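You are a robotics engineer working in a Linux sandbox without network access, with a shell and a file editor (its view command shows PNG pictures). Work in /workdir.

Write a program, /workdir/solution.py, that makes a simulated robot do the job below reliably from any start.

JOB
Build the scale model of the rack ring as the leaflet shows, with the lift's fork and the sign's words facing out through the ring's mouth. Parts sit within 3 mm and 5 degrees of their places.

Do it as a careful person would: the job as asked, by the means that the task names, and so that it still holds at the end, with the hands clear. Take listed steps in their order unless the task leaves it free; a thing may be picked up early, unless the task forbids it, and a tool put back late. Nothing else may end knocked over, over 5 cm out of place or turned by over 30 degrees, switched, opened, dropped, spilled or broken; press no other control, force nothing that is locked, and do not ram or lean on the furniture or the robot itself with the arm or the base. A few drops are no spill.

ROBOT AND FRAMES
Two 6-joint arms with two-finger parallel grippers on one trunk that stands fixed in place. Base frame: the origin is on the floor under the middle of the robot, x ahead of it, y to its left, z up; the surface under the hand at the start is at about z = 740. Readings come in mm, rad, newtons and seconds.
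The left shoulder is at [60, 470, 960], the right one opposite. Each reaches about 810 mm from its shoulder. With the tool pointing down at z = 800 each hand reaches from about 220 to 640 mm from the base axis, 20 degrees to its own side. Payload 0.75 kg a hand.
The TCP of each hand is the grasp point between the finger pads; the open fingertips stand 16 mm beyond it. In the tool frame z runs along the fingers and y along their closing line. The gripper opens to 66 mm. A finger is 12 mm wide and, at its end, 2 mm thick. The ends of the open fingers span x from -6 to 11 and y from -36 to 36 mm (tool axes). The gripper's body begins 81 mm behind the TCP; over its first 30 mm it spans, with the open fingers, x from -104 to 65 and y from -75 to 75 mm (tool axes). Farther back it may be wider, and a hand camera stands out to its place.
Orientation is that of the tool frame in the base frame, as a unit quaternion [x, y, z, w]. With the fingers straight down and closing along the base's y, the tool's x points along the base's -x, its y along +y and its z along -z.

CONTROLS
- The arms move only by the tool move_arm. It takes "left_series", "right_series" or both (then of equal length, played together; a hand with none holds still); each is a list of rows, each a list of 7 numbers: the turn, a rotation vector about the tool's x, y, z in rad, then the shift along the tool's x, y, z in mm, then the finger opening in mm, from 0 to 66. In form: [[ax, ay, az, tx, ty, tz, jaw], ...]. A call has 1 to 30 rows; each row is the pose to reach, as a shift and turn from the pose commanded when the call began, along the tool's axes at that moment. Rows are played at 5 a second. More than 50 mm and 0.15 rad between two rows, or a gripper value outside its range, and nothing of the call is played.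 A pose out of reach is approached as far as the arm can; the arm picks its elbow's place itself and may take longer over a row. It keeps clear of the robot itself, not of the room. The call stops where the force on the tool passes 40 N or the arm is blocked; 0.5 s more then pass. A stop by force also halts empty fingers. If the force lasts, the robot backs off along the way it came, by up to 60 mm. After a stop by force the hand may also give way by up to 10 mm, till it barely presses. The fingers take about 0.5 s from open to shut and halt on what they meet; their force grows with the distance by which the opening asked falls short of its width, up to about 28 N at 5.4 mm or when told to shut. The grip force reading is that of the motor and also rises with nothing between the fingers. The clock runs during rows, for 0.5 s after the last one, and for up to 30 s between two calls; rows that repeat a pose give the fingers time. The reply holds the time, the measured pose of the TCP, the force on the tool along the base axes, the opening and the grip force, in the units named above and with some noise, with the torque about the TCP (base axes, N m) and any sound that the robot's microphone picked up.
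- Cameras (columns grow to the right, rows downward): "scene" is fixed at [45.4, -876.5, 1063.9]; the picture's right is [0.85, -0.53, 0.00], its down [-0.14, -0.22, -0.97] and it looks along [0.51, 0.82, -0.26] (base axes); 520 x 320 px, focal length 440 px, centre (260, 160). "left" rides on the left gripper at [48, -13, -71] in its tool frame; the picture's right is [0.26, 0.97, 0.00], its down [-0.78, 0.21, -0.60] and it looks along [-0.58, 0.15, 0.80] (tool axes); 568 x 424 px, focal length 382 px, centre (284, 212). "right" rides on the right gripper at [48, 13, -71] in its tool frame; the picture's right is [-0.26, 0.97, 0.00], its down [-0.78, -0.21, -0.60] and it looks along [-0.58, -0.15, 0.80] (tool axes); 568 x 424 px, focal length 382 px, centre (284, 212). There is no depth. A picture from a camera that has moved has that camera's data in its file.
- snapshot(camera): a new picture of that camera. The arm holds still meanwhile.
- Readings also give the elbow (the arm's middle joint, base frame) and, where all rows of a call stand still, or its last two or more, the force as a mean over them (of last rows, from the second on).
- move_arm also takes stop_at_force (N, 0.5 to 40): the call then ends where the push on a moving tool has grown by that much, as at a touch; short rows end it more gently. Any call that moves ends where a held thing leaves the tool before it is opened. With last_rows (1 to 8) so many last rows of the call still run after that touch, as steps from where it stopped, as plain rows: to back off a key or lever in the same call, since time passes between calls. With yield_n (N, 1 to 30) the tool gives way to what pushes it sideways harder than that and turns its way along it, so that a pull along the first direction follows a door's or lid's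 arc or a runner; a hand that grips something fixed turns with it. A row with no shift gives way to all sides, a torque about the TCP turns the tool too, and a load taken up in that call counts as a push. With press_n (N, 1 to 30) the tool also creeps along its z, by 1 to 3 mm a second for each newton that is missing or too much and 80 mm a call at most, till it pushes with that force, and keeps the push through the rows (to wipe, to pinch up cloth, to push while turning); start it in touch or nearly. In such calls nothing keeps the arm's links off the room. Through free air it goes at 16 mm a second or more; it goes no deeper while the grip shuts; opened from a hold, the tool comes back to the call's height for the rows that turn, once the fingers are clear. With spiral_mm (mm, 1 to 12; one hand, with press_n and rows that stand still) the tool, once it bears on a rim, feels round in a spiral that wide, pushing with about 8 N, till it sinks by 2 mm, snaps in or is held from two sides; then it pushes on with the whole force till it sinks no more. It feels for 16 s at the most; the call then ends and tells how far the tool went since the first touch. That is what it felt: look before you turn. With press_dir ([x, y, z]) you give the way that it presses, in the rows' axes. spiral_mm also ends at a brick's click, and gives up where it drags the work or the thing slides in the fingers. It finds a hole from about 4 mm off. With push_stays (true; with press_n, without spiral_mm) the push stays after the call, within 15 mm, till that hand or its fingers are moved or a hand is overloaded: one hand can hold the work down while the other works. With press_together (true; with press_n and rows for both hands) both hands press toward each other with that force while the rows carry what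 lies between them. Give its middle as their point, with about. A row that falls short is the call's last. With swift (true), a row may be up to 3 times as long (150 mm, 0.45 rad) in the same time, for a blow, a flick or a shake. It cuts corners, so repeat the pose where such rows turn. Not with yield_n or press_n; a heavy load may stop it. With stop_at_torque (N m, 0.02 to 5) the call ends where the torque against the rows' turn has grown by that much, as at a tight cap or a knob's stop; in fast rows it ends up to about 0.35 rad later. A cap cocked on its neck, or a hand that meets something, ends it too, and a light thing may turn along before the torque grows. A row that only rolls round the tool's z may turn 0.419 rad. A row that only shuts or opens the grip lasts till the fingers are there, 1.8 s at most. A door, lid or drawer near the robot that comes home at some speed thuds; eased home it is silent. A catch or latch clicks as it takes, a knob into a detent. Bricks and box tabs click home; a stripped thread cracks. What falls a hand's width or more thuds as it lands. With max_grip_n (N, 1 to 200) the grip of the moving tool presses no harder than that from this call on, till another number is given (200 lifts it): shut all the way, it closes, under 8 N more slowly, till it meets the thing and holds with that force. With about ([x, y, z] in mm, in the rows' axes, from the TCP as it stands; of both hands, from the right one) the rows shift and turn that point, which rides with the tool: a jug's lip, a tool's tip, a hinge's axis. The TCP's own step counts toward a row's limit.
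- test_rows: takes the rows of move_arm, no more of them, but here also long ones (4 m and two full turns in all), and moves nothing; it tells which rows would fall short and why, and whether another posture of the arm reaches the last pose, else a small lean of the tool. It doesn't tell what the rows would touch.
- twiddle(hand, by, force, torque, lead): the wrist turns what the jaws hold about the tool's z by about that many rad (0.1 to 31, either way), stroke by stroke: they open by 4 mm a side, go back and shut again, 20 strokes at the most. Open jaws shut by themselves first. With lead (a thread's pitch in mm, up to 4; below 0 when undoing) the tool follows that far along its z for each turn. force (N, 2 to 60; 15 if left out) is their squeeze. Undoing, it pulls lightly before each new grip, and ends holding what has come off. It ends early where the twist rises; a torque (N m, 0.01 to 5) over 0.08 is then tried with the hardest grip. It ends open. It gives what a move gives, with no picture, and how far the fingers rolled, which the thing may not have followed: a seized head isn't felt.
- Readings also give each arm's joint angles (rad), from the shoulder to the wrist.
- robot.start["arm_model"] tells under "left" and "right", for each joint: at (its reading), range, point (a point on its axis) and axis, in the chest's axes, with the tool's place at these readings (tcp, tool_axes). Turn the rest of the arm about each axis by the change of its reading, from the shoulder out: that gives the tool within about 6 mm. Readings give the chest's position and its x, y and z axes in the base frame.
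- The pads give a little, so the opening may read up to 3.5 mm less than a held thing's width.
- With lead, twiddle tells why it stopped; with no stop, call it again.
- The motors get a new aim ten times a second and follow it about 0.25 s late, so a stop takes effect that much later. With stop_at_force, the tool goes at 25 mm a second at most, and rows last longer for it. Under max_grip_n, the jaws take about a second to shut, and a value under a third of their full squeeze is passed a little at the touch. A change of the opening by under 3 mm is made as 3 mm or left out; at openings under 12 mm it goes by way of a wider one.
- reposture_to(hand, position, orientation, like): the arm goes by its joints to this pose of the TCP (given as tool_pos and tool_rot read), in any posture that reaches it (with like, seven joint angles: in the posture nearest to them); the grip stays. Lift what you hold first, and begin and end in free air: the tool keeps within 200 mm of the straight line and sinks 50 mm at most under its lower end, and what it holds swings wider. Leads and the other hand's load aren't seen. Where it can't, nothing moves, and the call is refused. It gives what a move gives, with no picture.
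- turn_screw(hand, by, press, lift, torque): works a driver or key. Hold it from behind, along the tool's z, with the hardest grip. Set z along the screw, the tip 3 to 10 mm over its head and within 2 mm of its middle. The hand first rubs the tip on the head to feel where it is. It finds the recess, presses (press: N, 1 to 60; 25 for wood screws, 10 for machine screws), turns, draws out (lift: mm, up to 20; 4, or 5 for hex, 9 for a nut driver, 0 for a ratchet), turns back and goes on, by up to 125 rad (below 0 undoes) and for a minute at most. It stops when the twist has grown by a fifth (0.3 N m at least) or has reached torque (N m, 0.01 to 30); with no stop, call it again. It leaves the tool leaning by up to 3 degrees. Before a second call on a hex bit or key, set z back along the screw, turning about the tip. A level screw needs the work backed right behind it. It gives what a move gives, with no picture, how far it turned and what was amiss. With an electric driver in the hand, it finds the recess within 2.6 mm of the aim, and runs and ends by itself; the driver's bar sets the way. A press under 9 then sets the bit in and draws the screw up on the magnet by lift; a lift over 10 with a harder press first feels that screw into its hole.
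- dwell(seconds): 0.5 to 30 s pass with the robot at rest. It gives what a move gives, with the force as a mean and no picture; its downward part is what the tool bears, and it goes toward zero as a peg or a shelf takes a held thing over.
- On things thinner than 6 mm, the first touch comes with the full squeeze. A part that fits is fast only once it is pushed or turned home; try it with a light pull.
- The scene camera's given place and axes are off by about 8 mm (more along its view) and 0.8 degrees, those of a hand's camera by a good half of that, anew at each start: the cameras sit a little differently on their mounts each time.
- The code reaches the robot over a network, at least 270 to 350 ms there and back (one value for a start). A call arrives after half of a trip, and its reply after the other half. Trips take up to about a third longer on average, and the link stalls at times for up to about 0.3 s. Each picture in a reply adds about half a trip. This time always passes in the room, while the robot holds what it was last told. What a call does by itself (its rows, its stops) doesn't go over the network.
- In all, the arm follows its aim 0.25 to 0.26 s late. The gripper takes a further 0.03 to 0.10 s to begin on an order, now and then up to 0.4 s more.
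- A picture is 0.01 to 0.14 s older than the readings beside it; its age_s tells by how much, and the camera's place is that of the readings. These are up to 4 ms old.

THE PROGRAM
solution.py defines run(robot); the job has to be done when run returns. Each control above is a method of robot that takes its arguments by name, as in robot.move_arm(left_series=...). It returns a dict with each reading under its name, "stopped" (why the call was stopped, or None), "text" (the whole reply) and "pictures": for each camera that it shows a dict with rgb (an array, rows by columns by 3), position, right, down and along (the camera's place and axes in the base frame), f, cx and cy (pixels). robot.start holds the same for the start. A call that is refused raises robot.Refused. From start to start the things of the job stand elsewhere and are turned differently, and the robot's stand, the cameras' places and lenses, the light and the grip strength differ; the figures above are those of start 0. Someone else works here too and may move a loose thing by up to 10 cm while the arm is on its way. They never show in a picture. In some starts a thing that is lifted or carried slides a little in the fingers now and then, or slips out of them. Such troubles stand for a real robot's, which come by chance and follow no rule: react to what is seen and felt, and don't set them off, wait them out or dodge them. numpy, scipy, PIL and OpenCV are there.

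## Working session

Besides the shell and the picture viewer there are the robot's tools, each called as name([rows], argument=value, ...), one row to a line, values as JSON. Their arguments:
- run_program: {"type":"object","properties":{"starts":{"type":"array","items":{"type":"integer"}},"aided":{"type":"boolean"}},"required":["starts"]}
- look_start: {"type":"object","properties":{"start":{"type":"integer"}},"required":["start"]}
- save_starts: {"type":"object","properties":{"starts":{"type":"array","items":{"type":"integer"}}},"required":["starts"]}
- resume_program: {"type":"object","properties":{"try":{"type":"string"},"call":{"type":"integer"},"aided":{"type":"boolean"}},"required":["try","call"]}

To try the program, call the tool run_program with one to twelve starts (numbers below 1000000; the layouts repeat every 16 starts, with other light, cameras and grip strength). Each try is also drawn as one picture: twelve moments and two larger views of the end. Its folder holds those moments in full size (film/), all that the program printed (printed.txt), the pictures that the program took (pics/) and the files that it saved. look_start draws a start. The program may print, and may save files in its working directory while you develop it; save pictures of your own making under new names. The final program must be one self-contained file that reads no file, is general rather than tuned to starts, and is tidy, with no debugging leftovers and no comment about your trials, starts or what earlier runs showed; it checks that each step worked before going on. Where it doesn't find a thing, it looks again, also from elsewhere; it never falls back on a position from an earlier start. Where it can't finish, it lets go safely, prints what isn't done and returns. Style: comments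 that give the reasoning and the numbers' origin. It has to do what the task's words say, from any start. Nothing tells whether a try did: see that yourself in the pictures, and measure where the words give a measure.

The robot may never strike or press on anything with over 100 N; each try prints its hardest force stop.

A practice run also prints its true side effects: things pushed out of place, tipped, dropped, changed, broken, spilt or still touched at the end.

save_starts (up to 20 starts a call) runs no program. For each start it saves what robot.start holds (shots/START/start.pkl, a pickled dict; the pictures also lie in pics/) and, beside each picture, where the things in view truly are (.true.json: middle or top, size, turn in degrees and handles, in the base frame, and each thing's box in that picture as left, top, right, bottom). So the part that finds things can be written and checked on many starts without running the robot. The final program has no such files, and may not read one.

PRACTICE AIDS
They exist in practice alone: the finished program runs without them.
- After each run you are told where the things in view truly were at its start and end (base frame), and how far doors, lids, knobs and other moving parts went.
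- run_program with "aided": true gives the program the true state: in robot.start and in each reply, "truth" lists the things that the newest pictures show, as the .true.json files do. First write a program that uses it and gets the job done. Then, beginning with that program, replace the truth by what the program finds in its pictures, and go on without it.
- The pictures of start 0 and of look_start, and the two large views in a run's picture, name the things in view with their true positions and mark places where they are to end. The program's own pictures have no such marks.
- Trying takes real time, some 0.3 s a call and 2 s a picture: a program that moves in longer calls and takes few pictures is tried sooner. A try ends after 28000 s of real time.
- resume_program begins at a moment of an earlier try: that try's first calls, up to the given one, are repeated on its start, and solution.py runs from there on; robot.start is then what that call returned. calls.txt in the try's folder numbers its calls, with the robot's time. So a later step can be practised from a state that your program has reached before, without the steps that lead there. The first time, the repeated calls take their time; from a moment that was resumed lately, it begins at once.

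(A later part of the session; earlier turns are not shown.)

```bash
cd /workdir; grep -n "" runs/056_start62/log.txt | sed -n '/PICK plain rack section 2 left cost 4.8/,/PICK plain rack section 2 left cost 3.8/p' | cut -c1-260 | head -90; ls runs/056_start62 | head -30; cat runs/056_start62/printed.txt | tail -20
```

```text
448:[544 1002s] PICK plain rack section 2 left cost 4.8 lean 45 at [648.8  231.21 741.27] spot None
449:[545 1008s]   travel left to [629.83 306.68 886.68] miss [-0.1   0.52  0.24  1.61 -0.62 -1.21] width 43.7
450:[547 1009s] m67  plain ra 121/0.79 [-0.18 -0.15  0.01  1.97  0.82 -2.26]
451:[548 1012s]   glide miss [ 0.24 -0.28  0.32 -0.14  0.7   0.81]
452:[550 1013s] m68  plain ra 121/0.78 121/0.78 [ 0.01 -0.01  0.16  0.17  0.15 -0.18]
453:[551 1016s]   glide miss [ 0.26 -0.23  0.11 -0.66  0.09 -0.38]
454:[552 1017s]   glide miss [ 0.05 -0.11 -0.28 -1.03 -0.65  3.63]
455:[553 1018s]    slide [-0. -0. -2.] -> [ 0.39 -0.02 -2.51] F [-4.3, 0.3, 1.7] z 857.5
456:[553 1018s]   poised [-0.15  0.04 -0.24 -0.42  0.83 11.13]
457:[554 1019s]     creep [-3.76 -3.64 -3.44] -> [-1.09  0.88 -5.09] F [4.7, 0.1, -0.7] [-0.13  0.01  0.26  0.79  1.5   6.03]
458:[555 1020s]     creep [ 3.88 -1.24 -1.04] -> [ 1.43 -0.42 -1.08] F [-7.3, 1.6, 0.7] [-0.1   0.06  0.23 -0.12  0.31  4.96]
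459:[556 1021s]     creep [-0.44 -0.32 -4.32] -> [ 0.35  0.19 -4.92] F [-7.1, 1.4, 1.1] [ 0.13 -0.1   0.35 -0.03 -0.05  0.02]
460:[556 1021s]   home_in depth 0 True creeps 3 off [ 0.13 -0.1   0.35 -0.03 -0.05  0.02]
461:[557 1023s]   grip [37.4 31.4 25.4  0.   0. ] width 22.3 force 33.1 moved [ 0.26 -0.02 -0.07  0.08  0.42 -0.36]
462:[558 1025s]   grip [28.4 34.4 43.4 43.4] width 43.1 force 0.0 moved [ 0.25  0.14  0.02 -1.03  0.59 -2.02]
463:[560 1026s] m69  plain ra 112/0.67 [-0.09  0.11  1.39 -2.81 -1.13 -0.05]
464:[561 1029s]   glide miss [ 0.33  0.22  0.23 -0.72  0.71 -3.83]
465:[563 1030s] m70  plain ra 114/0.66 [0.08 0.03 0.27 0.39 0.33 0.07]
466:[565 1033s] m71  plain ra 115/0.69 [ 0.04 -0.03  0.08 -0.06  0.09  0.13]
467:[566 1035s]   glide miss [ 0.26  0.64 -0.32 -1.86 -0.23 -3.71]
468:[567 1036s]   glide miss [-0.03 -0.37 -0.14  0.95  0.63  2.08]
469:[568 1037s]    slide [-0. -0. -2.] -> [-0.05 -0.04 -2.97] F [0.2, -0.1, 1.7] z 865.2
470:[568 1037s]   poised [-0.21  0.16 -0.14  0.18 -1.08  9.12]
471:[569 1038s]     creep [ 1.2  -5.68  1.8 ] -> [ 0.07  0.51 -4.16] F [-8.5, 0.3, 0.8] [ 0.33 -0.14  0.3   0.67 -1.29  4.94]
472:[570 1039s]     creep [-0.88 -1.52  5.36] -> [-0.68 -1.8  -0.43] F [-0.2, 0.4, -1.1] [ 0.7  -0.41  0.6  -0.69  0.06  4.48]
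473:[571 1040s]     creep [ -1.64   6.92 -12.48] -> [-0.8  -0.43 -2.52] F [2.4, -0.6, 1.7] [ 0.06 -0.11  0.06 -0.83  0.9   1.99]
474:[572 1042s]     creep [ 1.48 -5.56  3.92] -> [-0.48  0.86 -1.39] F [-6.6, 0.8, 0.3] [ 0.41 -0.27  0.42  0.17  1.05  0.58]
475:[573 1042s]     creep [-1.2   0.28 -4.8 ] -> [ 2.06 -0.06  0.31] F [-0.8, -0.9, 1.7] [-0.05 -0.07  0.7  -0.7  -0.94  0.91]
476:[574 1044s]     creep [-0.76  1.6   1.8 ] -> [-0.52 -0.02 -0.55] F [2.8, -0.3, 0.9] [-0.02 -0.12  0.68 -0.51 -0.45  0.35]
477:[574 1044s]   home_in depth 0 True creeps 6 off [-0.02 -0.12  0.68 -0.51 -0.45  0.35]
478:[575 1046s]   grip [30.4 24.4 18.4  0.   0. ] width 23.2 force 32.4 moved [-0.01 -0.34  0.21  1.28  0.23  0.09]
479:[576 1048s]   glide miss [ 0.2   0.53 -0.34 -2.14  0.14 -6.22]
480:[578 1050s] m72  plain ra 80/0.71 [-0.17  0.23  1.9   1.51 -0.69 -0.17]
481:[578 1050s] INSERT plain rack section 2 left
482:[579 1054s] STOPPED move_arm clock: 1054.2
483:left_tool_pos: [642.5, 119.2, 902.9]
484:left_tool_rot: [0.361, 0.85, -0.104, 0.369]
485:left_contact_force: [-0.1, 1.3, 0.6]
486:left_ft_torque: [0.07, 0.04, -0.04]
487:left_width: 0.0
488:left_finger_force: 25.3
489:left_joint angles: [0.506, 0.78, 0.0, 1.087, 0.248, 0.508, -0.466]
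490:left_elbow: [281.1, 347.0, 1131.0]
491:right_tool_pos: [605.4, -181.2, 917.6]
492:right_tool_rot: [-0.525, 0.789, 0.168, 0.271]
493:right_contact_force: [0.2, 0.1, 0.2]
494:right_ft_torque: [0.02, -0.07, -0.02]
495:right_width: 36.6
496:right_finger_force: 0.2
497:right_joint angles: [0.347, 0.689, 0.0, 1.141, 0.579, 0.911, -1.096]
498:right_elbow: [283.2
499:[580 1055s] PRINT Trouble: the left arm was stopped: stopped in row 9 (left hand): the held thing left the tool; the commanded pose is now the measured one.
500:[581 1059s]   travel left to [ 328.18  398.36 1008.08] miss [ 0.16 -0.1  -0.09 -1.82 -1.14 -1.92] width 0.0
501:[582 1062s]   travel right to [ 480.1  -109.39  942.87] miss [-0.19  0.1  -0.05 -0.4   0.63 -3.78] width 65.7
502:[585 1066s]   travel right to [ 511.41 -126.84  947.79] miss [-0.08  0.27 -0.39 -0.82  0.44 -3.39] width 65.7
503:[588 1073s]   travel right to [ 329.48 -399.17 1012.3 ] miss [-0.12  0.15 -0.08 -0.52  0.33  2.3 ] width 65.7
504:[589 1076s]   travel left to [490.54 258.35 975.28] miss [-0.12 -0.24  0.14 -0.55  0.55 -0.77] width 65.7
505:[592 1080s]   travel left to [455.17 156.12 977.33] miss [-0.21 -0.12 -0.06  0.04  0.46 -0.26] width 65.7
506:[594 1082s] ======== ADVANCE left
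507:[594 1082s] PICK plain rack section 2 left cost 3.8 lean 45 at [651.22 133.27 740.79] spot None
calls.txt
cp_152_mast.pkl
cp_207_fork.pkl
cp_238_fork.pkl
cp_304_bin.pkl
cp_365_right.pkl
cp_393_right.pkl
cp_457_back.pkl
cp_483_back.pkl
cp_544_left.pkl
cp_594_left.pkl
cp_682_red.pkl
cp_711_red.pkl
cp_771_green.pkl
cp_834_tiebeam.pkl
cp_895_sign.pkl
cp_91_pedestal.pkl
film
film.png
log.txt
m_001.pkl
m_002.pkl
m_003.pkl
m_004.pkl
m_005.pkl
m_006.pkl
m_007.pkl
m_008.pkl
m_009.pkl
m_010.pkl
Trouble: the left arm was stopped: stopped in row 9 (left hand): the held thing left the tool; the commanded pose is now the measured one.
The model is built.
```

```bash
cd /workdir; cat src/l_build.py
```

```text
# ======================================================================================
# Taking parts and putting them in their places
# ======================================================================================

GRASP_GATE = (2, 2, 2, 1.2, 1.2)
# Where a part comes down on the rim time after time, its aim is shifted by so many gates' widths.
FEELING_ROUND = ((0, 0), (0, 0), (0, 0), (0, 1.5), (0, -1.5), (1.5, 0), (-1.5, 0), (0, 3), (0, -3))


def squared(hold):
    """A thin part's hold once it hangs free, when it lies flat between the fingertips."""
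    hold = shift(PINCH) @ turn(np.cross(hold[:3, 1] * np.sign(hold[1, 1]), Y)) @ shift(-PINCH) @ hold
    return hold @ shift(0, carry(inv(hold), PINCH)[1], 0)


class Builder(Planner):
    def __init__(self, robot):
        super().__init__(robot)
        self.suspects = []  # built-in things that a look has put in doubt
        self.sign_read = False

    def make_room(self, arm, poses):
        """Park the other arm if it is near these tool poses."""
        other = self.other(arm)
        if clearance(arm.side, arm.solve(poses), OPEN, [], other=self.balls(other), table=False).min() < MARGIN:
            self.park(other)

    # ---- Taking

    def pick(self, move):
        part, arm, width = move.part, move.arm, move.width
        expected, seated, views = part.T, bool(part.base), []

        def sight():
            views.append(self.look(arm))
            if self.measure(views, {part: released(part) if seated else standing(part)}, arm):
                self.lose(part)
            if part.T is None or span(part.T @ move.grasp, expected @ move.grasp) > 25:
                raise Trouble(f"the {part.name} isn't where it was")

        start = part.T @ move.grasp @ shift(-BACK_OFF * Z)
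        self.make_room(arm, np.r_[way_down(part, part.T, seated) @ move.grasp, [start]])
        self.travel(arm, arm.solve(start), width + SPARE)
        try:
            sight()
            arm.glide(shift(5 * Z) @ part.T @ move.grasp @ shift(-24 * Z), 10)
            sight()
            for grasp, width in part.ways_to_close(move.grasp, move.width, Scene(self, {}).sights(views, [part])):
                aim = shift(PINCH), part.T @ grasp @ shift(PINCH), GRASP_GATE
                arm.poise(*aim)
                if not arm.home_in(*aim, 0) and arm.misses(*aim)[2] > 2.5:  # nearer than that, it has met the table
                    raise Trouble(f"the fingers didn't get round the {part.name}")
                arm.grip([width + 6, width, width - 6, 0, 0])
                if max(width - 4.5, 0.7) < arm.width < width + 4:  # the pads give by up to 3.5 mm
                    break
                self.open_from(arm, part, move.grasp, move.width)
                views.clear()
                sight()
            else:
                raise Trouble(f"the fingers didn't close on the {part.name}")
        except Trouble:
            self.let_go(arm, part, move.grasp, move.width)
            raise
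        hold = inv(arm.tool()) @ part.T
        arm.hold = shift(-Y * (hold @ grasp)[1, 3]) @ hold  # the fingers have centred it
        arm.load, arm.span, arm.shaky, part.base = part, width, part.askew(move.grasp), None
        for T in way_down(part, arm.tool() @ arm.hold, seated)[-2::-1]:
            arm.glide(T @ inv(arm.hold), 9)
        if part.name == "sign":
            arm.hold, arm.shaky = squared(arm.hold), False
        self.inspect(arm, [arm], {}, TWISTED if arm.shaky else GRIPPED)

    def inspect(self, arm, cameras, doubts, hold=HELD):
        """See how the load lies in the fingers now, and where these other things are."""
        part = arm.load
        views = [self.look(camera) for camera in cameras]
        if arm.width < 0.7:
            raise Trouble(f"the {part.name} has slipped out of the hand")
        amiss = self.measure(views, {**doubts, part: hold}, arm)
        if amiss:
            self.suspects = [thing for thing in amiss if thing is not part]
            arm.shaky |= part in amiss and part.steady
            raise Trouble("not as expected: " + ", ".join(thing.name for thing in amiss))

    def let_go(self, arm, part, grasp, width):
        arm.load = None
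        if arm.jaw < width:
            self.open_from(arm, part, grasp, width)
        arm.glide(arm.tool() @ shift(-BACK_OFF * Z), 12)

    def open_from(self, arm, part, grasp, width):
        """A section may rock aside as the fingers open. They are centred on it again, or a tip would catch under its rail."""
        arm.grip([max(width - 3, 3), width + 3, width + SPARE, width + SPARE])
        for _ in range(3 * isinstance(part, Section)):
            if self.measure([self.look(arm)], {part: DRAGGED}, arm) or abs(carry(inv(arm.tool()) @ part.T @ grasp, PINCH)[1]) < 2:
                break
            arm.glide(part.T @ grasp, 4)

    # ---- Putting

    def seats(self, part):
        """A part's seat as the partner of each of its two tips gives it, standing as it truly does."""
        return [self.filled[name].T @ inv(seat_of(name)) @ seat_of(part.place) for name in (STEPS[part.place] * 2)[:2]]

    def target(self, part, height=0.0):
        """The upright pose, so far above its seat, in which a part's two tips are in line with its partners."""
        depth, up = min(height, part.sink), self.board.T[:3, 2]
        tips = np.array([carry(seat, tip + depth * Z) for seat, tip in zip(self.seats(part), part.tips)]) + (height - depth) * Z
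        across = unit(np.cross(up, tips[1] - tips[0]))
        R = np.c_[np.cross(across, up), across, up]
        return pose(R, tips.mean(0) - R @ part.tips.mean(0))

    def partners(self, part):
        return [self.filled[name] for name in STEPS[part.place] if name != "board"]

    def post_observer(self, arm, poses, doubts):
        """Bring the other hand's camera to where it will best show the held part against its partner."""
        part, observer = arm.load, self.other(arm)
        way = arm.solve(np.r_[poses @ inv(arm.hold), [poses[-1] @ inv(arm.hold) @ shift(-BACK_OFF * Z)]])
        for distance in ((140, 300), (300, 450)):
            Q = self.viewpoints(observer, carry(poses[-2], part.tips.mean(0)), distance, (10, 60), self.balls(arm, way), most=30)
            errors = []
            for q in Q:
                views = [View(self.arms, a, a.lens) for a in (arm, observer)]
                for view in views:
                    view.reads = {arm: arm.reading_at(way[-3]), observer: observer.reading_at(q)}
                errors.append(self.foreseen_error(part, views, {**doubts, part: GRIPPED}))
            if self.look_from(observer, Q, 12 * np.array(errors)):
                return [observer]
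        return []

    def foreseen_error(self, part, views, doubts):
        """How far (mm) such views would leave the part's tips in doubt against its partner."""
        scene = Scene(self, doubts)
        sights = scene.sights(views, doubts)
        index = free_vars(sights)
        H = block_diag(*(var.info for var in index))
        for s in sights:
            J, w = s.equations(index, 1.0, 0.6)
            H += J.T @ (w[:, None] * J)
        chain = scene.chain(part, views[0])
        tips, axes = np.repeat(carry(product(chain), part.tips), 3, 0), np.tile(np.diag([1, 1, 0.5]), (2, 1))
        L = leverage(chain, tips, axes, index) - leverage(scene.chains[self.filled[STEPS[part.place][0]]], tips, axes, index)
        return np.sqrt(np.trace(L @ np.linalg.solve(H, L.T)) / 2)

    def lower(self, arm, target):
        """Feel the load down its line, target(height), till it bears. Returns the height at which it does."""
        part, owed, wound = arm.load, 0.0, np.zeros(2)

        def standing_at():
            tips = carry(part.T, part.tips.mean(0))
            above = tips[2] - carry(target(0), part.tips.mean(0))[2]
            return above, (carry(target(above), part.tips.mean(0)) - tips)[:2]

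        height, miss = standing_at()
        for _ in range(40):
            # Its partner guides it, so a small miss is one of the estimate, and one that lasts isn't fought.
            step, aside = np.clip(height, 2, 5), unit(miss) * max(norm(miss) - 0.5, 0) * (norm(wound) < 4)
            arm.slide([*aside, -step])
            before, (height, miss) = (height, miss), standing_at()
            wound += aside - before[1] + miss
            owed = 0 if before[0] - height > max(0.5 * step, 0.7) else owed + step - before[0] + height
            if owed > np.clip(3 * height, 1.5, 2 * TOUCH) or height < -4:  # pressing on what is home only makes the hand wander
                break
        return height

    def set_down(self, move):
        part, arm, spot = move.part, move.arm, move.spot
        if spot is None:
            raise Trouble("there is nowhere to set a part down")
        poses = way_down(part, spot, False)
        self.make_room(arm, poses @ inv(arm.hold))
        self.travel(arm, arm.solve(poses[0] @ inv(arm.hold)))
        try:
            self.inspect(arm, [arm], {self.board: SURVEYED})
        except Trouble:  # a load that can't be made out is better stood down by feel than carried on
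            if self.suspects or arm.width < 0.7:
                raise
        arm.glide(shift(8 * Z) @ spot @ inv(arm.hold), 10)
        self.lower(arm, lambda height: shift(height * Z) @ spot)
        part.floor, part.T = spot[2, 3], flat(*part.T[:2, 3], spot[2, 3], yaw_of(part.T))
        self.let_go(arm, part, inv(arm.hold), arm.span)

    def insert(self, arm, alike):
        part = arm.load
        arm.hold = arm.hold @ alike
        partners = self.partners(part)
        doubts = {self.board: SURVEYED, **{partner: partner.slop for partner in partners}}
        poses = way_down(part, self.board.T @ seat_of(part.place), True)
        self.make_room(arm, poses @ inv(arm.hold))
        self.travel(arm, arm.solve(poses[0] @ inv(arm.hold)))
        self.inspect(arm, [arm], {self.board: SURVEYED})
        cameras = self.post_observer(arm, poses, doubts) + [arm]
        inspect = functools.partial(self.inspect, arm, cameras, doubts)
        inspect()
        try:
            self.mate(arm, inspect)
        except Trouble:
            if arm.width > 0.7:
                arm.glide(shift(Z * (poses[0, 2, 3] - part.T[2, 3])) @ arm.tool(), 6)
            raise
        self.filled[part.place], part.base = part, partners[0] if len(partners) == 1 else self.board
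        part.move_to(part.T)
        self.suspects = partners + [part]
        self.let_go(arm, part, inv(arm.hold), arm.span)
        if not self.verdict(self.suspects, [self.look(camera) for camera in cameras]):
            self.suspects = []

    def mate(self, arm, inspect):
        """Line the load up over its partners by sight, and feel it home."""
        part, target = arm.load, functools.partial(self.target, arm.load)
        middle = shift(part.tips.mean(0))
        for offset in part.entry[1:]:
            arm.glide(target(offset[2]) @ shift(*offset[:2], 0) @ inv(arm.hold), 8)
        inspect()
        for aside in FEELING_ROUND:
            def aim():
                return arm.hold @ middle, target(part.sink) @ middle @ shift(*(aside * part.gate[3:]), 0), part.gate

            for _ in range(2):
                arm.poise(*aim())
                inspect()
                if np.abs(arm.misses(*aim())[1][:3]).max() < 1.3:
                    break
            if part.name == "bin":  # pressing on the tray would tip the mast, so it is let go just above its floor
                if arm.home_in(*aim(), 0) or arm.misses(*aim())[2] < 1:
                    return
            elif arm.home_in(*aim(), 2.5) and self.lower(arm, target) < 2.5:
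                return
        raise Trouble(f"the {part.name} wouldn't go in")

    # ---- Checking

    def sits(self, part):
        """Whether a part is home on its partners. One that has caught on something stands 4 mm or more too high."""
        seats = self.seats(part)
        misses = np.array([carry(inv(seat) @ part.T, tip) - tip for seat, tip in zip(seats, part.tips)])
        return misses[:, 2].max() < 2 and norm(misses).max() < 3 and norm(gap(part.T, seats[0])[:3]) < 4.5 * DEG

    def verdict(self, things, views):
        """Those of the built-in things that these views don't show in their places."""
        parts = [thing for thing in things if thing is not self.board]
        doubts = {self.board: SURVEYED, **{part: released(part) for part in parts}}
        return self.measure(views, doubts, views[-1].arm) or [part for part in parts if not self.sits(part)]

    def review(self, things):
        """Look at built-in things from more and more sides. Those that stay wrong are taken off the books."""
        views, middle = [], np.mean([carry(thing.T, thing.shape.centre) for thing in things], 0)
        for _ in range(3):
            for arm in [arm for arm in self.arms if not arm.load]:
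                views += self.peek(arm, middle, (150, 280), (25, 70), views)
            if not views:
                raise Trouble("the model couldn't be looked at")
            wrong = self.verdict(things, views)
            if not wrong:
                return
        parts = [part for part in wrong if part is not self.board]
        if not parts:
            self.lose(self.board)
        for part in parts[::-1]:
            if not any(part.place in STEPS.get(place, ()) for place in self.filled):
                print(f"The {part.name} isn't in its place.")
                del self.filled[part.place]

    def lose(self, thing):
        """Forget a thing's pose, and that of all that it carries. It may have been moved by 10 cm."""
        was, height = carry(thing.T, thing.shape.centre), thing.shape.corners[:, 2].max() + DECK
        thing.T = thing.base = None
        for other in self.known():
            if other.base and other.base.T is None:
                other.T, height = None, 150
        self.lost[thing] = was, keep_out(circle(100 + thing.shape.radius, 12) + was[:2], height)
        self.sign_read &= thing.name != "sign"

    def find_lost(self):
        """Search round the last known spot of each lost thing, and then ever farther."""
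        for thing, (was, _) in list(self.lost.items()):
            views = []
            for reach in (130, 170, 300, 1000):
                area = np.clip(was[[0, 0, 1, 1]] + reach * np.array([-1, 1, -1, 1]), *np.reshape(TABLE_AREA, (2, 2)).repeat(2, 0).T)
                self.sweep(views, area, 2 if reach < 200 else 4)
                self.find_in_holder(views)
                for floor in (TABLE, TABLE + DECK):
                    if thing.T is None:
                        thing.floor = floor
                        self.search([thing], views, area + thing.shape.radius * np.array([-1, 1, -1, 1]))
                if thing.T is not None:
                    del self.lost[thing]
                    break
            else:
                raise GiveUp(f"the {thing.name} wasn't found")
        for thing in self.things.values():
            if thing.base:
                thing.T = thing.base.T @ thing.seat

    # ---- The job

    def choose(self, place):
        """The next move for a place; the plain sections are alike, so it takes the one that is easiest to bring."""
        parts = [part for part in self.things.values() if isinstance(part, Part)]
        if not any(part.place == place for part in parts):
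            name = "plain" if place in ("right", "back", "left") else place
            moves = []
            for part in [part for part in parts if part.place is None and part.name.startswith(name)]:
                part.place = place
                moves.append(self.plan(part))
                part.place = None
            cheapest(moves).part.place = place
        part = next(part for part in parts if part.place == place)
        move = self.plan(part)
        if move.cost == np.inf and not self.holder_of(part):
            move = cheapest(self.clearing(part))
        if move.cost == np.inf:
            raise Trouble(f"no grasp brings the {part.name} to its place")
        return move

    def advance(self, place):
        """Make one move toward filling a place."""
        self.empty_hands(but=place)
        if place == "sign" and not self.sign_read:
            self.read_sign()
            self.sign_read = True
        move = self.choose(place)
        if not self.holder_of(move.part):
            self.pick(move)
            move = self.plan(move.part) if move.part.place == place else move
        if move.spot is not None:
            self.set_down(move)
        elif np.isfinite(move.cost):
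            self.insert(move.arm, move.alike)

    def empty_hands(self, but="none"):
        for part in [arm.load for arm in self.arms if arm.load and arm.load.place != but]:
            self.set_down(self.aside(part, self.spots(part)))

    def take_stock(self):
        """Make sure of whatever has been lost or is in doubt."""
        for arm in self.arms:
            if arm.load and arm.width < 0.7:
                self.lose(arm.load)
                arm.load = None
        self.find_lost()
        if self.suspects:
            self.review(self.suspects)
            self.suspects = []
            self.find_lost()

    def approve(self):
        """Go over the finished model once more, as later work may have disturbed earlier work."""
        for places in (("mast", "fork", "bin"), ("right", "back", "left"), ("red", "green", "tie beam", "sign")):
            self.review([self.filled[place] for place in places])
        if "sign" in self.filled and not self.read_sign():
            del self.filled["sign"]

    def missing(self):
        return [place for place in STEPS if place not in self.filled]

    def build(self):
        tries, troubles = collections.Counter(), 0
        while True:
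            tries[len(self.missing())] += 1
            if max(tries.values()) > 14:
                raise GiveUp("it took too many tries")
            try:
                self.take_stock()
                if troubles % 4 == 3:  # the hold may be what is wrong
                    self.empty_hands()
                if self.missing():
                    self.advance(self.missing()[0])
                else:
                    self.approve()
                    if not self.missing():
                        return
                troubles = 0
            except (Trouble, self.robot.Refused) as trouble:
                print(f"Trouble: {trouble}.")
                troubles += 1

    def retire(self):
        """Set down whatever is still held, and take the hands away."""
        for step in [self.empty_hands] * 3 + [functools.partial(self.park, arm) for arm in self.arms * 2]:
            try:
                step()
            except (Trouble, self.robot.Refused) as trouble:
                print(f"Trouble: {trouble}.")


def run(robot):
    builder = Builder(robot)
    try:
        builder.survey()
        builder.build()
        print("The model is built.")
    except (Trouble, GiveUp, robot.Refused) as reason:
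        print(f"Gave up: {reason}. Not done: {', '.join(builder.missing()) or 'the last check'}.")
    builder.retire()
```

```bash
cd /workdir; for s in 56 57 58 59 60 61 63; do echo "== $s"; grep -E "PRINT|AMISS|HEARD|STOPPED|END|False" runs/056_start$s/log.txt | cut -c1-170 | head -24; done
```

```text
== 56
[137 278s]   home_in depth 2.5 False creeps 11 off [ 1.18  1.16 -0.75 -0.5   2.67  0.24]
[223 398s] m19 AMISS ['fork'] fork 255/0.84 265/0.00 [0. 0. 0. 0. 0. 0.]
[224 402s] PRINT Trouble: the fork isn't where it was.
[351 588s]   home_in depth 0 False creeps 10 off [-0.12  0.83  0.85 -0.27  0.46  2.51]
[864 1433s]   home_in depth 2.5 False creeps 14 off [-0.2   0.86 -0.79 -0.9   2.04  0.39]
[908 1498s] PRINT The model is built.
[910 1508s] END real 1871 s 205 pictures
== 57
[240 451s]   home_in depth 2.5 False creeps 5 off [ 0.63  0.47  0.2  -0.69  0.85  4.4 ]
[785 1413s] PRINT The model is built.
[787 1424s] END real 1856 s 192 pictures
== 58
[465 866s]   home_in depth 2.5 False creeps 7 off [ 0.43 -0.36  1.29  1.87  1.02  2.72]
[838 1563s] PRINT The model is built.
[840 1573s] END real 2184 s 194 pictures
== 59
[337 587s]   home_in depth 0 False creeps 6 off [-0.2  -0.04 -0.41 -0.95 -0.17  1.68]
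[451 769s]   home_in depth 2.5 False creeps 14 off [ 0.74 -0.85 -0.65  0.5  -0.01 -0.82]
[792 1378s] PRINT The model is built.
[794 1388s] END real 1725 s 187 pictures
== 60
[454 803s]   home_in depth 2.5 False creeps 5 off [ 1.16  0.49  0.1  -0.47  1.58  7.1 ]
[499 869s] m60 AMISS ['board'] board 19/0.41 [0. 0. 0. 0. 0. 0.] | plain ra 125/0.77 [0. 0. 0. 0. 0. 0.]
[499 869s] PRINT Trouble: not as expected: board.
[855 1527s] PRINT The model is built.
[858 1544s] END real 1998 s 199 pictures
== 61
[812 1382s] PRINT The model is built.
[814 1392s] END real 1789 s 194 pictures
== 63
[709 1232s]   home_in depth 0 False creeps 13 off [-0.47 -0.63 -0.92 -0.16 -0.76  0.36]
[841 1520s] PRINT The model is built.
[843 1530s] END real 2017 s 195 pictures
```

```bash
cd /workdir; cat src/a_geom.py src/b_kin.py src/c_shape.py src/d_parts.py
```

```text
import collections
import functools
import itertools

import cv2
import numpy as np
from scipy import fft
from scipy.linalg import block_diag
from scipy.optimize import least_squares
from scipy.sparse.csgraph import shortest_path
from scipy.spatial import ConvexHull, cKDTree
from scipy.spatial.transform import Rotation

# ======================================================================================
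# Poses: 4 x 4 matrices, millimetres and radians
# ======================================================================================

DEG = np.pi / 180
X, Y, Z = np.eye(3)
TABLE = 740.0  # height of the table top, from the task


def pose(R=np.eye(3), p=(0, 0, 0)):
    T = np.zeros(np.broadcast_shapes(np.shape(R)[:-2], np.shape(p)[:-1]) + (4, 4))
    T[..., :3, :3], T[..., :3, 3], T[..., 3, 3] = R, p, 1
    return T


def rot(v):
    """Rotation matrix of a rotation vector."""
    return cv2.Rodrigues(np.asarray(v, float))[0]


def rotvec(R):
    return Rotation.from_matrix(R).as_rotvec()


def shift(*p):
    return pose(p=p if len(p) == 3 else p[0])


def turn(v):
    return pose(rot(v))


def flat(x, y, z, yaw):
    return pose(rot(Z * yaw), (x, y, z))


def changes(rows):
    """Poses from rows of three turns (degrees) and three shifts."""
    return pose(Rotation.from_rotvec(rows[:, :3] * DEG).as_matrix(), rows[:, 3:])


def inv(T):
    back = T[..., :3, :3].swapaxes(-1, -2)
    return pose(back, -(back @ T[..., :3, 3:])[..., 0])


def carry(T, P):
    """Points P, given in the frame T (or in each of several frames), in T's parent frame."""
    return np.asarray(P, float) @ T[..., :3, :3].swapaxes(-1, -2) + (T[..., None, :3, 3] if T.ndim > 2 else T[:3, 3])


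def nudged(T, d):
    """T turned about its own origin by d[:3] and shifted by d[3:], both in its parent's axes."""
    return pose(rot(d[:3]) @ T[:3, :3], T[:3, 3] + d[3:])


def gap(A, B):
    """The d for which nudged(B, d) is A."""
    turns = rotvec(A[..., :3, :3] @ B[..., :3, :3].swapaxes(-1, -2))
    return np.concatenate([turns, A[..., :3, 3] - B[..., :3, 3]], -1)


def norm(v):
    return np.sqrt(np.einsum("...i,...i", v, v))


def unit(v):
    v = np.asarray(v, float)
    return v / np.maximum(norm(v), 1e-9)[..., None]


def yaw_of(T):
    return np.arctan2(T[1, 0], T[0, 0])


def grid(*axes):
    return np.array(list(itertools.product(*axes)), float)


def within(most, step):
    """Evenly spaced values from -most to most, with 0 among them."""
    return np.linspace(-most, most, 1 + 2 * int(np.ceil(most / step)))


# ======================================================================================
# Kinematics of the arms, for many postures at once (lengths as in robot.start["arm_model"])
# ======================================================================================

SHOULDER = {"left": np.array([60, 470, 960.0]), "right": np.array([60, -470, 960.0])}
SENSE = {"left": -1, "right": 1}  # the left arm counts its three roll joints the other way
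UPPER_ARM, FOREARM, WRIST_TO_TCP = np.array([59.55, 0, 300]), 300.0, 199.7
FLANGE_TO_TOOL = np.array([[0, 0, 1], [0, 1, 0], [-1, 0, 0.0]])
# The joint ranges, drawn in so that sag and offsets never push a command past a limit. Elbow and
# wrist pitch also keep away from the stretched postures, where small tool moves need large turns.
LOW = np.array([-2.9, -1.6, 0.5, -2.85, 0.25, -2.88])
HIGH = np.array([2.9, 1.16, 2.7, 2.85, 2.03, 2.88])


def spin(axis, angle):
    R = np.zeros(np.shape(angle) + (3, 3))
    i, j = (axis + 1) % 3, (axis + 2) % 3
    R[..., axis, axis] = 1
    R[..., i, i] = R[..., j, j] = np.cos(angle)
    R[..., j, i] = np.sin(angle)
    R[..., i, j] = -R[..., j, i]
    return R


def links(side, q):
    """Each joint's axis, a point on it, and the tool's pose."""
    g, q = SENSE[side], np.asarray(q, float)
    base = spin(2, g * q[..., 0])
    upper = base @ spin(1, q[..., 1])
    fore = upper @ spin(1, q[..., 2] - np.pi / 2)
    rolled = fore @ spin(0, g * q[..., 3])
    hand = rolled @ spin(1, q[..., 4]) @ spin(0, g * q[..., 5])
    elbow = SHOULDER[side] + upper @ UPPER_ARM
    wrist = elbow + FOREARM * fore[..., 0]
    shoulder = np.broadcast_to(SHOULDER[side], elbow.shape)
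    axes = [g * base[..., 2], base[..., 1], base[..., 1], g * fore[..., 0], rolled[..., 1], g * hand[..., 0]]
    return (np.stack(axes, -2), np.stack([shoulder, shoulder, elbow, wrist, wrist, wrist], -2),
            pose(hand @ FLANGE_TO_TOOL, wrist + WRIST_TO_TCP * hand[..., 0]))


def forward(side, q):
    return links(side, q)[2]


def jacobian(side, q, point=(0, 0, 0)):
    """The tool's turn, and the shift of a point of it (as in nudged), per rad of each joint."""
    axes, points, T = links(side, q)
    return np.c_[axes, np.cross(axes, carry(T, point) - points)].T


def wrist_of(T):
    return T[..., :3, 3] - WRIST_TO_TCP * T[..., :3, 2]


def inverse(side, T):
    """Joint angles for tool poses, elbow up and wrist not flipped; nan where they are too far."""
    g, w = SENSE[side], wrist_of(T) - SHOULDER[side]
    upper, crook = norm(UPPER_ARM), np.arctan2(UPPER_ARM[0], UPPER_ARM[2])
    bend = (norm(w) ** 2 - upper ** 2 - FOREARM ** 2) / (2 * upper * FOREARM)
    bend = np.arccos(np.where(np.abs(bend) <= 1, bend, np.nan))
    heading = np.arctan2(w[..., 1], w[..., 0])
    lean = np.arctan2(norm(w[..., :2]), w[..., 2]) - np.arctan2(FOREARM * np.sin(bend), upper + FOREARM * np.cos(bend))
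    M = (spin(2, heading) @ spin(1, lean + bend - np.pi / 2)).swapaxes(-1, -2) @ T[..., :3, :3] @ FLANGE_TO_TOOL.T
    return np.stack([g * heading, lean - crook, bend + crook, g * np.arctan2(M[..., 1, 0], -M[..., 2, 0]),
                     np.arccos(M[..., 0, 0].clip(-1, 1)), g * np.arctan2(M[..., 0, 1], M[..., 0, 2])], -1)


def slack(q):
    """How far (rad) postures are from the nearest joint limit; negative beyond it."""
    return np.nan_to_num(np.minimum(q - LOW, HIGH - q).min(-1), nan=-1.0)


def joints_read(side, reply):
    """The joint angles, sharpened by the tool's and elbow's positions, which have finer digits."""
    coarse = np.array(reply[side + "_joint angles"])[[0, 1, 3, 4, 5, 6]]
    axes, points, T = links(side, coarse)
    read = pose(Rotation.from_quat(reply[side + "_tool_rot"]).as_matrix(), reply[side + "_tool_pos"])
    elbow = np.cross(axes, points[2] - points).T * [1, 1, 0, 0, 0, 0]
    A = np.vstack([np.eye(6), jacobian(side, coarse), elbow])
    b = np.r_[np.zeros(6), gap(read, T), reply[side + "_elbow"] - points[2]]
    noise = np.repeat([4e-4, 4e-4, 8e-4, 0.1, 0.2], 3)
    return coarse + np.linalg.lstsq(A / noise[:, None], b / noise, rcond=None)[0]


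def gravity(side, q):
    """The torque (N m) that the arm's own weight puts on each joint; masses as usual for such an arm."""
    axes, points, T = links(side, q)
    shoulder, elbow, wrist = points[1:4]
    weights = [(1, 7.8, 0.3 * shoulder + 0.7 * elbow), (2, 7.2, 0.4 * elbow + 0.6 * wrist),
               (4, 1.2, carry(T, [0, 0, -155])), (5, 5.9, carry(T, [-12, 0, -95]))]
    return sum((np.arange(6) <= last) * (np.cross(at - points, -Z * newtons) * axes).sum(1)
               for last, newtons, at in weights) / 1000


# ======================================================================================
# Shapes: convex solids, which hide things and collide, and points along the visible edges
# ======================================================================================

def rect(x0, x1, y0, y1):
    return np.array([[x0, y0], [x1, y0], [x1, y1], [x0, y1]], float)


def square(width):
    return rect(-width / 2, width / 2, -width / 2, width / 2)


def arc(radius, first, last, pieces):
    a = np.linspace(first, last, pieces + 1) * DEG
    return radius * np.c_[np.cos(a), np.sin(a)]


def circle(radius, pieces=24):
    return arc(radius, 0, 360, pieces)[:-1]


def at_height(outline, z):
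    return np.c_[outline, np.full(len(outline), float(z))]


class Solid:
    """A convex body as its corners and its planes (normal, offset; negative inside)."""

    def __init__(self, corners):
        self.corners = np.asarray(corners, float)
        box = np.c_[np.r_[np.eye(3), -np.eye(3)], np.r_[-self.corners.max(0), self.corners.min(0)]]
        self.planes = np.unique(np.r_[ConvexHull(self.corners).equations, box].round(5), axis=0)
        self.centre = (self.corners.min(0) + self.corners.max(0)) / 2
        self.radius = norm(self.corners - self.centre).max()

    def distance(self, P):
        """Signed distance of points; a little too small off the corners, which errs on the safe side."""
        return (P @ self.planes[:, :3].T + self.planes[:, 3]).max(-1)

    def hides(self, eye, P, grow):
        """Which of the points lie behind this body (grown by so many mm), seen from the eye."""
        rays = P - eye
        u = np.clip(rays @ (self.centre - eye) / (rays * rays).sum(1), 0, 1)
        near = np.flatnonzero(norm(eye + u[:, None] * rays - self.centre) < self.radius + 2 * max(grow, 0))
        hidden = np.zeros(len(P), bool)
        if len(near):
            outside = self.planes[:, :3] @ eye + self.planes[:, 3] - grow
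            rate = rays[near] @ self.planes[:, :3].T
            rate[np.abs(rate) < 1e-9] = 1e-9
            meet = -outside / rate
            enter = np.where(rate < 0, meet, 0).max(1)
            leave = np.where(rate > 0, meet, 1).min(1)
            hidden[near] = np.maximum(enter, 0) < np.minimum(leave, 1)
        return hidden


class Shape:
    """A rigid thing as the cameras see it. Edge points lie `spacing` mm apart, up to `plump` mm within its solids."""

    def __init__(self, spacing, plump=0.12):
        self.spacing, self.plump = spacing, plump
        self.solids, self.rows, self.lines = [], [], 0
        self.patches = {}  # colour: points of level faces that show it

    def count(self, length):
        return max(1, int(round(length / self.spacing)))

    def line(self, a, b, weight=1.0, faces=None):
        """An edge from a to b. With faces (two normals) it shows only where it is the outline."""
        a, b = np.asarray(a, float), np.asarray(b, float)
        n = self.count(norm(b - a))
        faces = np.zeros(6) if faces is None else np.ravel(faces)
        for u in (np.arange(n) + 0.5) / n:
            self.rows.append(np.r_[a + u * (b - a), (b - a) / n, faces, weight, self.lines])
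        self.lines += 1

    def curve(self, points, weight=1.0):
        """A row of short lines that count as one edge."""
        first = self.lines
            self.lines = first
            self.line(a, b, weight)

    def loop(self, points, weight=1.0):
        closed = np.r_[points, points[:1]]
        if len(points) > 8:
            self.curve(closed, weight)
        else:
            for a, b in zip(closed, closed[1:]):
                self.line(a, b, weight)

    def body(self, low, high, edges=(1, 1, 1), solid=True, rounded=False):
        """A body between two rings of points; edges weighs its low ring, its sides and its high ring."""
        if solid:
            self.solids.append(Solid(np.r_[low, high]))
        if edges[0]:
            self.loop(low, edges[0])
        if edges[2]:
            self.loop(high, edges[2])
        if edges[1]:
            normals = unit(np.cross(np.roll(low, -1, 0) - low, high - low))
            for k in range(len(low)):
                self.line(low[k], high[k], edges[1], (normals[k - 1], normals[k]) if rounded else None)

    def prism(self, outline, z0, z1, edges=(1, 1, 1), top=None, place=np.eye(4), **options):
        low, high = at_height(outline, z0), at_height(outline if top is None else top, z1)
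        self.body(carry(place, low), carry(place, high), edges, **options)

    def done(self):
        rows = np.array(self.rows)
        self.P, self.step, self.faces = rows[:, :3], rows[:, 3:6], rows[:, 6:12].reshape(-1, 2, 3)
        self.weight, self.edge = rows[:, 12], rows[:, 13].astype(int)
        self.corners = np.vstack([s.corners for s in self.solids])
        self.centre = (self.corners.min(0) + self.corners.max(0)) / 2
        self.radius = norm(self.corners - self.centre).max()
        return self

    def distance(self, P):
        return np.min([s.distance(P) for s in self.solids], 0)

    def hides(self, eye, P, grow):
        hidden = np.zeros(len(P), bool)
        rays = P - eye
        u = np.clip(rays @ (self.centre - eye) / (rays * rays).sum(1), 0, 1)
        near = np.flatnonzero(norm(eye + u[:, None] * rays - self.centre) < self.radius + 2 * max(grow, 0))
        if len(near):
            hidden[near] = np.any([s.hides(eye, P[near], grow) for s in self.solids], 0)
        return hidden


# ======================================================================================
# The kit. Outer sizes are nominal, details are measured from close-up pictures (to about 0.1 mm).
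# Each part's origin is the middle of its underside. The ring's mouth is the board's -y.
# ======================================================================================

DECK = 12.0  # the board's top above the table
FIELDS = {"green": -30, "right": 30, "back": 90, "left": 150, "red": 210}  # degrees round the stud
PEG_RADIUS, PIN_RADIUS = 119.45, 105.2  # of the circles that pegs and top pins stand on
PEGS = np.vstack([arc(PEG_RADIUS, a - 10, a + 10, 1) for a in FIELDS.values()])
RACK_RADIUS, RACK_HEIGHT = 100.7, 108.0  # ring's centre to a section's origin; top of its caps
BAYS, BAY_IN, BAY_OUT = (-20, 0, 20), 93.0, 117.4
SOCKET_DEPTH, COLLAR_TOP, SLEEVE_AT, TRAY_AT, TRAY_FLOOR, SLOT_DEPTH = 15.0, 38.0, 22.1, -14.0, 3.0, 6.8
HOLDER_PLATE, HOLDER_SIGN_AT = 4.0, 62.0


def board_shape():
    s = Shape(4.0)
    s.prism(square(280), 2, DECK, (0.2, 0.3, 1))
    for name, a in FIELDS.items():
        outer, inner = (at_height(arc(r, a - 29.06, a + 29.06, 8), DECK) for r in (132.45, 80.07))
        s.curve(outer)
        s.curve(inner)
        s.line(outer[0], inner[0])
        s.line(outer[-1], inner[-1])
        if name in ("red", "green"):
            s.patches[name] = at_height(arc(100, a - 22, a + 22, 5), DECK)
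    s.spacing = 1.5
    for at in PEGS:
        s.prism(at + circle(2.42, 12), DECK, DECK + 6, (0.5, 0.5, 0), rounded=True)
    s.prism(square(11.8), DECK, DECK + 5.3, (1, 0.5, 0.5))
    s.prism(square(11.8), DECK + 5.3, DECK + 7.05, (0, 0, 1), top=square(10.3))
    return s.done()


def bay_frame(angle):
    """A frame at the ring's centre, seen from a rack section, whose y runs through this bay."""
    return shift(0, -RACK_RADIUS, 0) @ turn(Z * angle * DEG)


@functools.cache
def rack_shape(colour, pin_bay=None):
    s = Shape(2.0)
    outer, inner = (arc(r, 90 - 29.35, 90 + 29.35, 6) - [0, RACK_RADIUS] for r in (128.4, 84.0))
    for k in (0, 2, 4):
        s.prism(np.r_[outer[k:k + 3], inner[k:k + 3:2]], 0, 2.8, (0, 0, 0))
    for z, weight in ((2.8, 1), (0, 0.3)):
        s.curve(at_height(outer, z), weight)
        s.curve(at_height(inner, z), weight)
        for k in (0, -1):
            s.line(np.r_[outer[k], z], np.r_[inner[k], z], weight)
    for at in arc(PEG_RADIUS, 80, 100, 1) - [0, RACK_RADIUS]:
        s.loop(at_height(at + circle(2.8, 12), 2.8), 0.5)
    for a in BAYS:
        s.prism(rect(-15.25, 15.25, BAY_IN, BAY_OUT), 2.8, RACK_HEIGHT, (0, 0.4, 1), place=bay_frame(a))
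        s.prism(rect(-10, 10, BAY_IN - 8, BAY_IN), 8, 103, (0, 0, 0), place=bay_frame(a))  # bins jut out here
    if pin_bay:
        s.spacing, at = 1.2, bay_frame(pin_bay) @ shift(0, PIN_RADIUS, 0)
        s.prism(circle(1.88, 12), RACK_HEIGHT, RACK_HEIGHT + 10, (1, 1, 0), place=at, rounded=True)
    rim = np.r_[arc(123.5, 64, 74, 2), arc(123.5, 86, 94, 2), arc(123.5, 106, 116, 2), arc(88, 65, 115, 6)]
    s.patches[colour] = at_height(rim - [0, RACK_RADIUS], 2.8)
    return s.done()


def pedestal_shape():
    s = Shape(1.2)
    s.prism(circle(21), 0, 2.8, (0.3, 0, 1))
    s.prism(circle(14.9), 2.8, 26.1, (0.3, 1, 1), rounded=True)
    s.loop(at_height(square(12.25), 26.1))
    return s.done()


def mast_shape():
    s = Shape(1.2)
    s.prism(square(8.2), 0, 3, (0.5, 0.5, 0.5), top=square(12.2))
    s.prism(square(12.2), 3, 34.5, (0, 1, 0))
    s.prism(square(18.05), 34.5, 37.8, (1, 0.5, 1))
    s.prism(square(12.2), 37.8, 85, (0.5, 1, 1))
    s.prism(square(12.2), 85, 88, (0, 0.3, 0.7), top=square(8.2))
    return s.done()


def fork_shape():
    s = Shape(1.2)
    s.prism(square(19.8) + [0, SLEEVE_AT], 0, 18, (0.6, 1, 1))
    s.loop(at_height(square(12.5) + [0, SLEEVE_AT], 18))
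    s.prism(rect(-13, 13, 4, 12.1), 0, 2.8, (0.5, 0, 1))
    s.prism(rect(-13, 13, -32, 4), 0, 7.55, (0.6, 0.6, 1))
    s.loop(at_height(rect(-10.75, 10.75, -29.75, 1.75), 7.55))
    return s.done()


def bin_shape():
    s = Shape(1.2)
    s.prism(rect(-8.5, 8.5, -13.6, 13.6), 0, 16.4, top=rect(-9.95, 9.95, -15, 15), rounded=True)
    s.loop(at_height(rect(-8.4, 8.4, -13.45, 13.45), 16.4), 0.5)
    s.patches["blue"] = grid((-5, 5), (-9, 0, 9), [16.5])
    return s.done()


def beam_shape():
    s = Shape(2.0)
    s.prism(rect(-75.5, 75.5, -11.05, 11.05), 0, 8.9, (0.6, 0.6, 1))
    s.loop(at_height(rect(-40.85, 40.85, -1.87, 1.87), 8.9))
    s.spacing = 1.0
    for x in (-67.55, 67.55):
        s.loop(at_height(circle(2.78, 12) + [x, 0], 8.9))
    return s.done()


def sign_shape():
    """The words are on the -y face."""
    s = Shape(1.5)
    s.prism(rect(-40, 40, -1.48, 1.48), 0, 31.9)
    return s.done()


def holder_shape():
    """The screwed-down plate that holds the mast (at its origin) and the sign."""
    s = Shape(3.0)
    s.prism(rect(-49.9, 49.9, -16.8, 73), 0, HOLDER_PLATE, (0.3, 0, 1))
    s.prism(square(21.7), HOLDER_PLATE, 17.6)
    s.prism(rect(-34.7, 34.7, -6.75, 6.75) + [0, HOLDER_SIGN_AT], HOLDER_PLATE, 11.2, (0.5, 0.5, 0.5))
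    return s.done()


def leaflet_shape():
    """A card that leans back at 60 degrees. A fit may take its printed frame for its edge, hence the plumper body."""
    s = Shape(8.0, 12)
    side = np.array([[-96.5, 0], [96.5, 0], [56.5, 265]])
    s.body(*(np.c_[[x] * 3, side + [[-10, 0], [0, 0], [-5, 8]]] for x in (-218, 218)), (0, 0, 0))
    s.loop(np.array([[-210, *side[0]], [210, *side[0]], [210, *side[2]], [-210, *side[2]]]))
    return s.done()


# ======================================================================================
# The hand, in the tool's frame: outer sizes from the task, the rest measured from pictures
# ======================================================================================

PINCH = np.array([3.5, 0, 11.0])  # middle of the patch where the fingertips bear on a thing


def finger_shape(sign):
    """The finger on the side of that sign, as it stands with the jaws shut."""
    def ring(z, x0, x1, y0, y1):
        return at_height(rect(x0, x1, y0, y1) * [1, sign], z)

    s = Shape(1.5)
    tip, middle = ring(14.85, -1.17, 8.84, -0.05, 1.58), ring(-30, -17.0, 17.3, 4.96, 22.98)
    middle[0, 1] = 4.35 * sign
    s.body(tip, middle, (0, 0, 0))
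    for a, b, weight in ((tip[0], tip[1], 1), (tip[0], middle[0], 1), (tip[1], middle[1], 0.5), (tip[2], middle[2], 1)):
        s.line(a, b, weight)
    s.body(middle, ring(-60, -27.5, 21, 7.8, 28), (0, 0, 0))
    s.body(ring(-60, -27.5, 21, 7.8, 28), ring(-81, -20, 20, 7.5, 28), (0, 0, 0))
    knuckle = circle(10, 12) + [16.7, -48]
    s.body(*(np.c_[knuckle[:, 0], [y * sign] * 12, knuckle[:, 1]] for y in (7.2, 28)), (0, 0, 0))
    return s.done()


def palm_shape(side):
    s = Shape(50.0)
    s.prism(rect(-24, 24, -75, 75), -101, -76)
    s.prism(rect(-28, 28, -25, 25), -215, -101)
    s.prism(rect(-105, -40, -23, 23), -135, -102)
    s.prism(square(20) + [54, 15 * SENSE[side]], -90, -70)
    return s.done()


def hand_balls(side, jaw):
    """The hand as balls (x, y, z, radius), for keeping clear of things."""
    finger = [(x, y, z, r) for z, y, r, xs in (
        (13.6, 1, 1.6, (0.3, 3.8, 7.3)), (10, 2.2, 2.3, (-0.6, 3.5, 7.6)), (5, 3.6, 3.3, (-1.5, 3, 7.5)),
        (-1, 5.4, 4.5, (-2.5, 2.5, 7.5)), (-8, 7.5, 6, (-4, 2, 8)), (-17, 10, 8, (-6, 1, 8)),
        (-28, 13.5, 10.5, (-8, 0, 8)), (-43, 17, 12, (-11, 2, 16)), (-57, 18, 13, (-16, 0, 14)),
        (-73, 18, 14, (-10, 10))) for x in xs]
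    finger = np.array(finger) + [0, jaw / 2, 0, 0]
    rail = grid((-9, 9), np.linspace(-63, 63, 7), [-90], [18])
    rest = [(54, 15 * SENSE[side], -80, 15), (34, 9 * SENSE[side], -86, 10), (-42, 0, -118, 18)]
    return np.vstack([finger, finger * [1, -1, 1, 1], rail, rest, grid((-66, -88), (-9, 9), [-118], [22]),
                      grid([0], [0], (-130, -165, -200), [38])])


FINGERS = {sign: finger_shape(sign) for sign in (1, -1)}
PALMS = {side: palm_shape(side) for side in SHOULDER}
```

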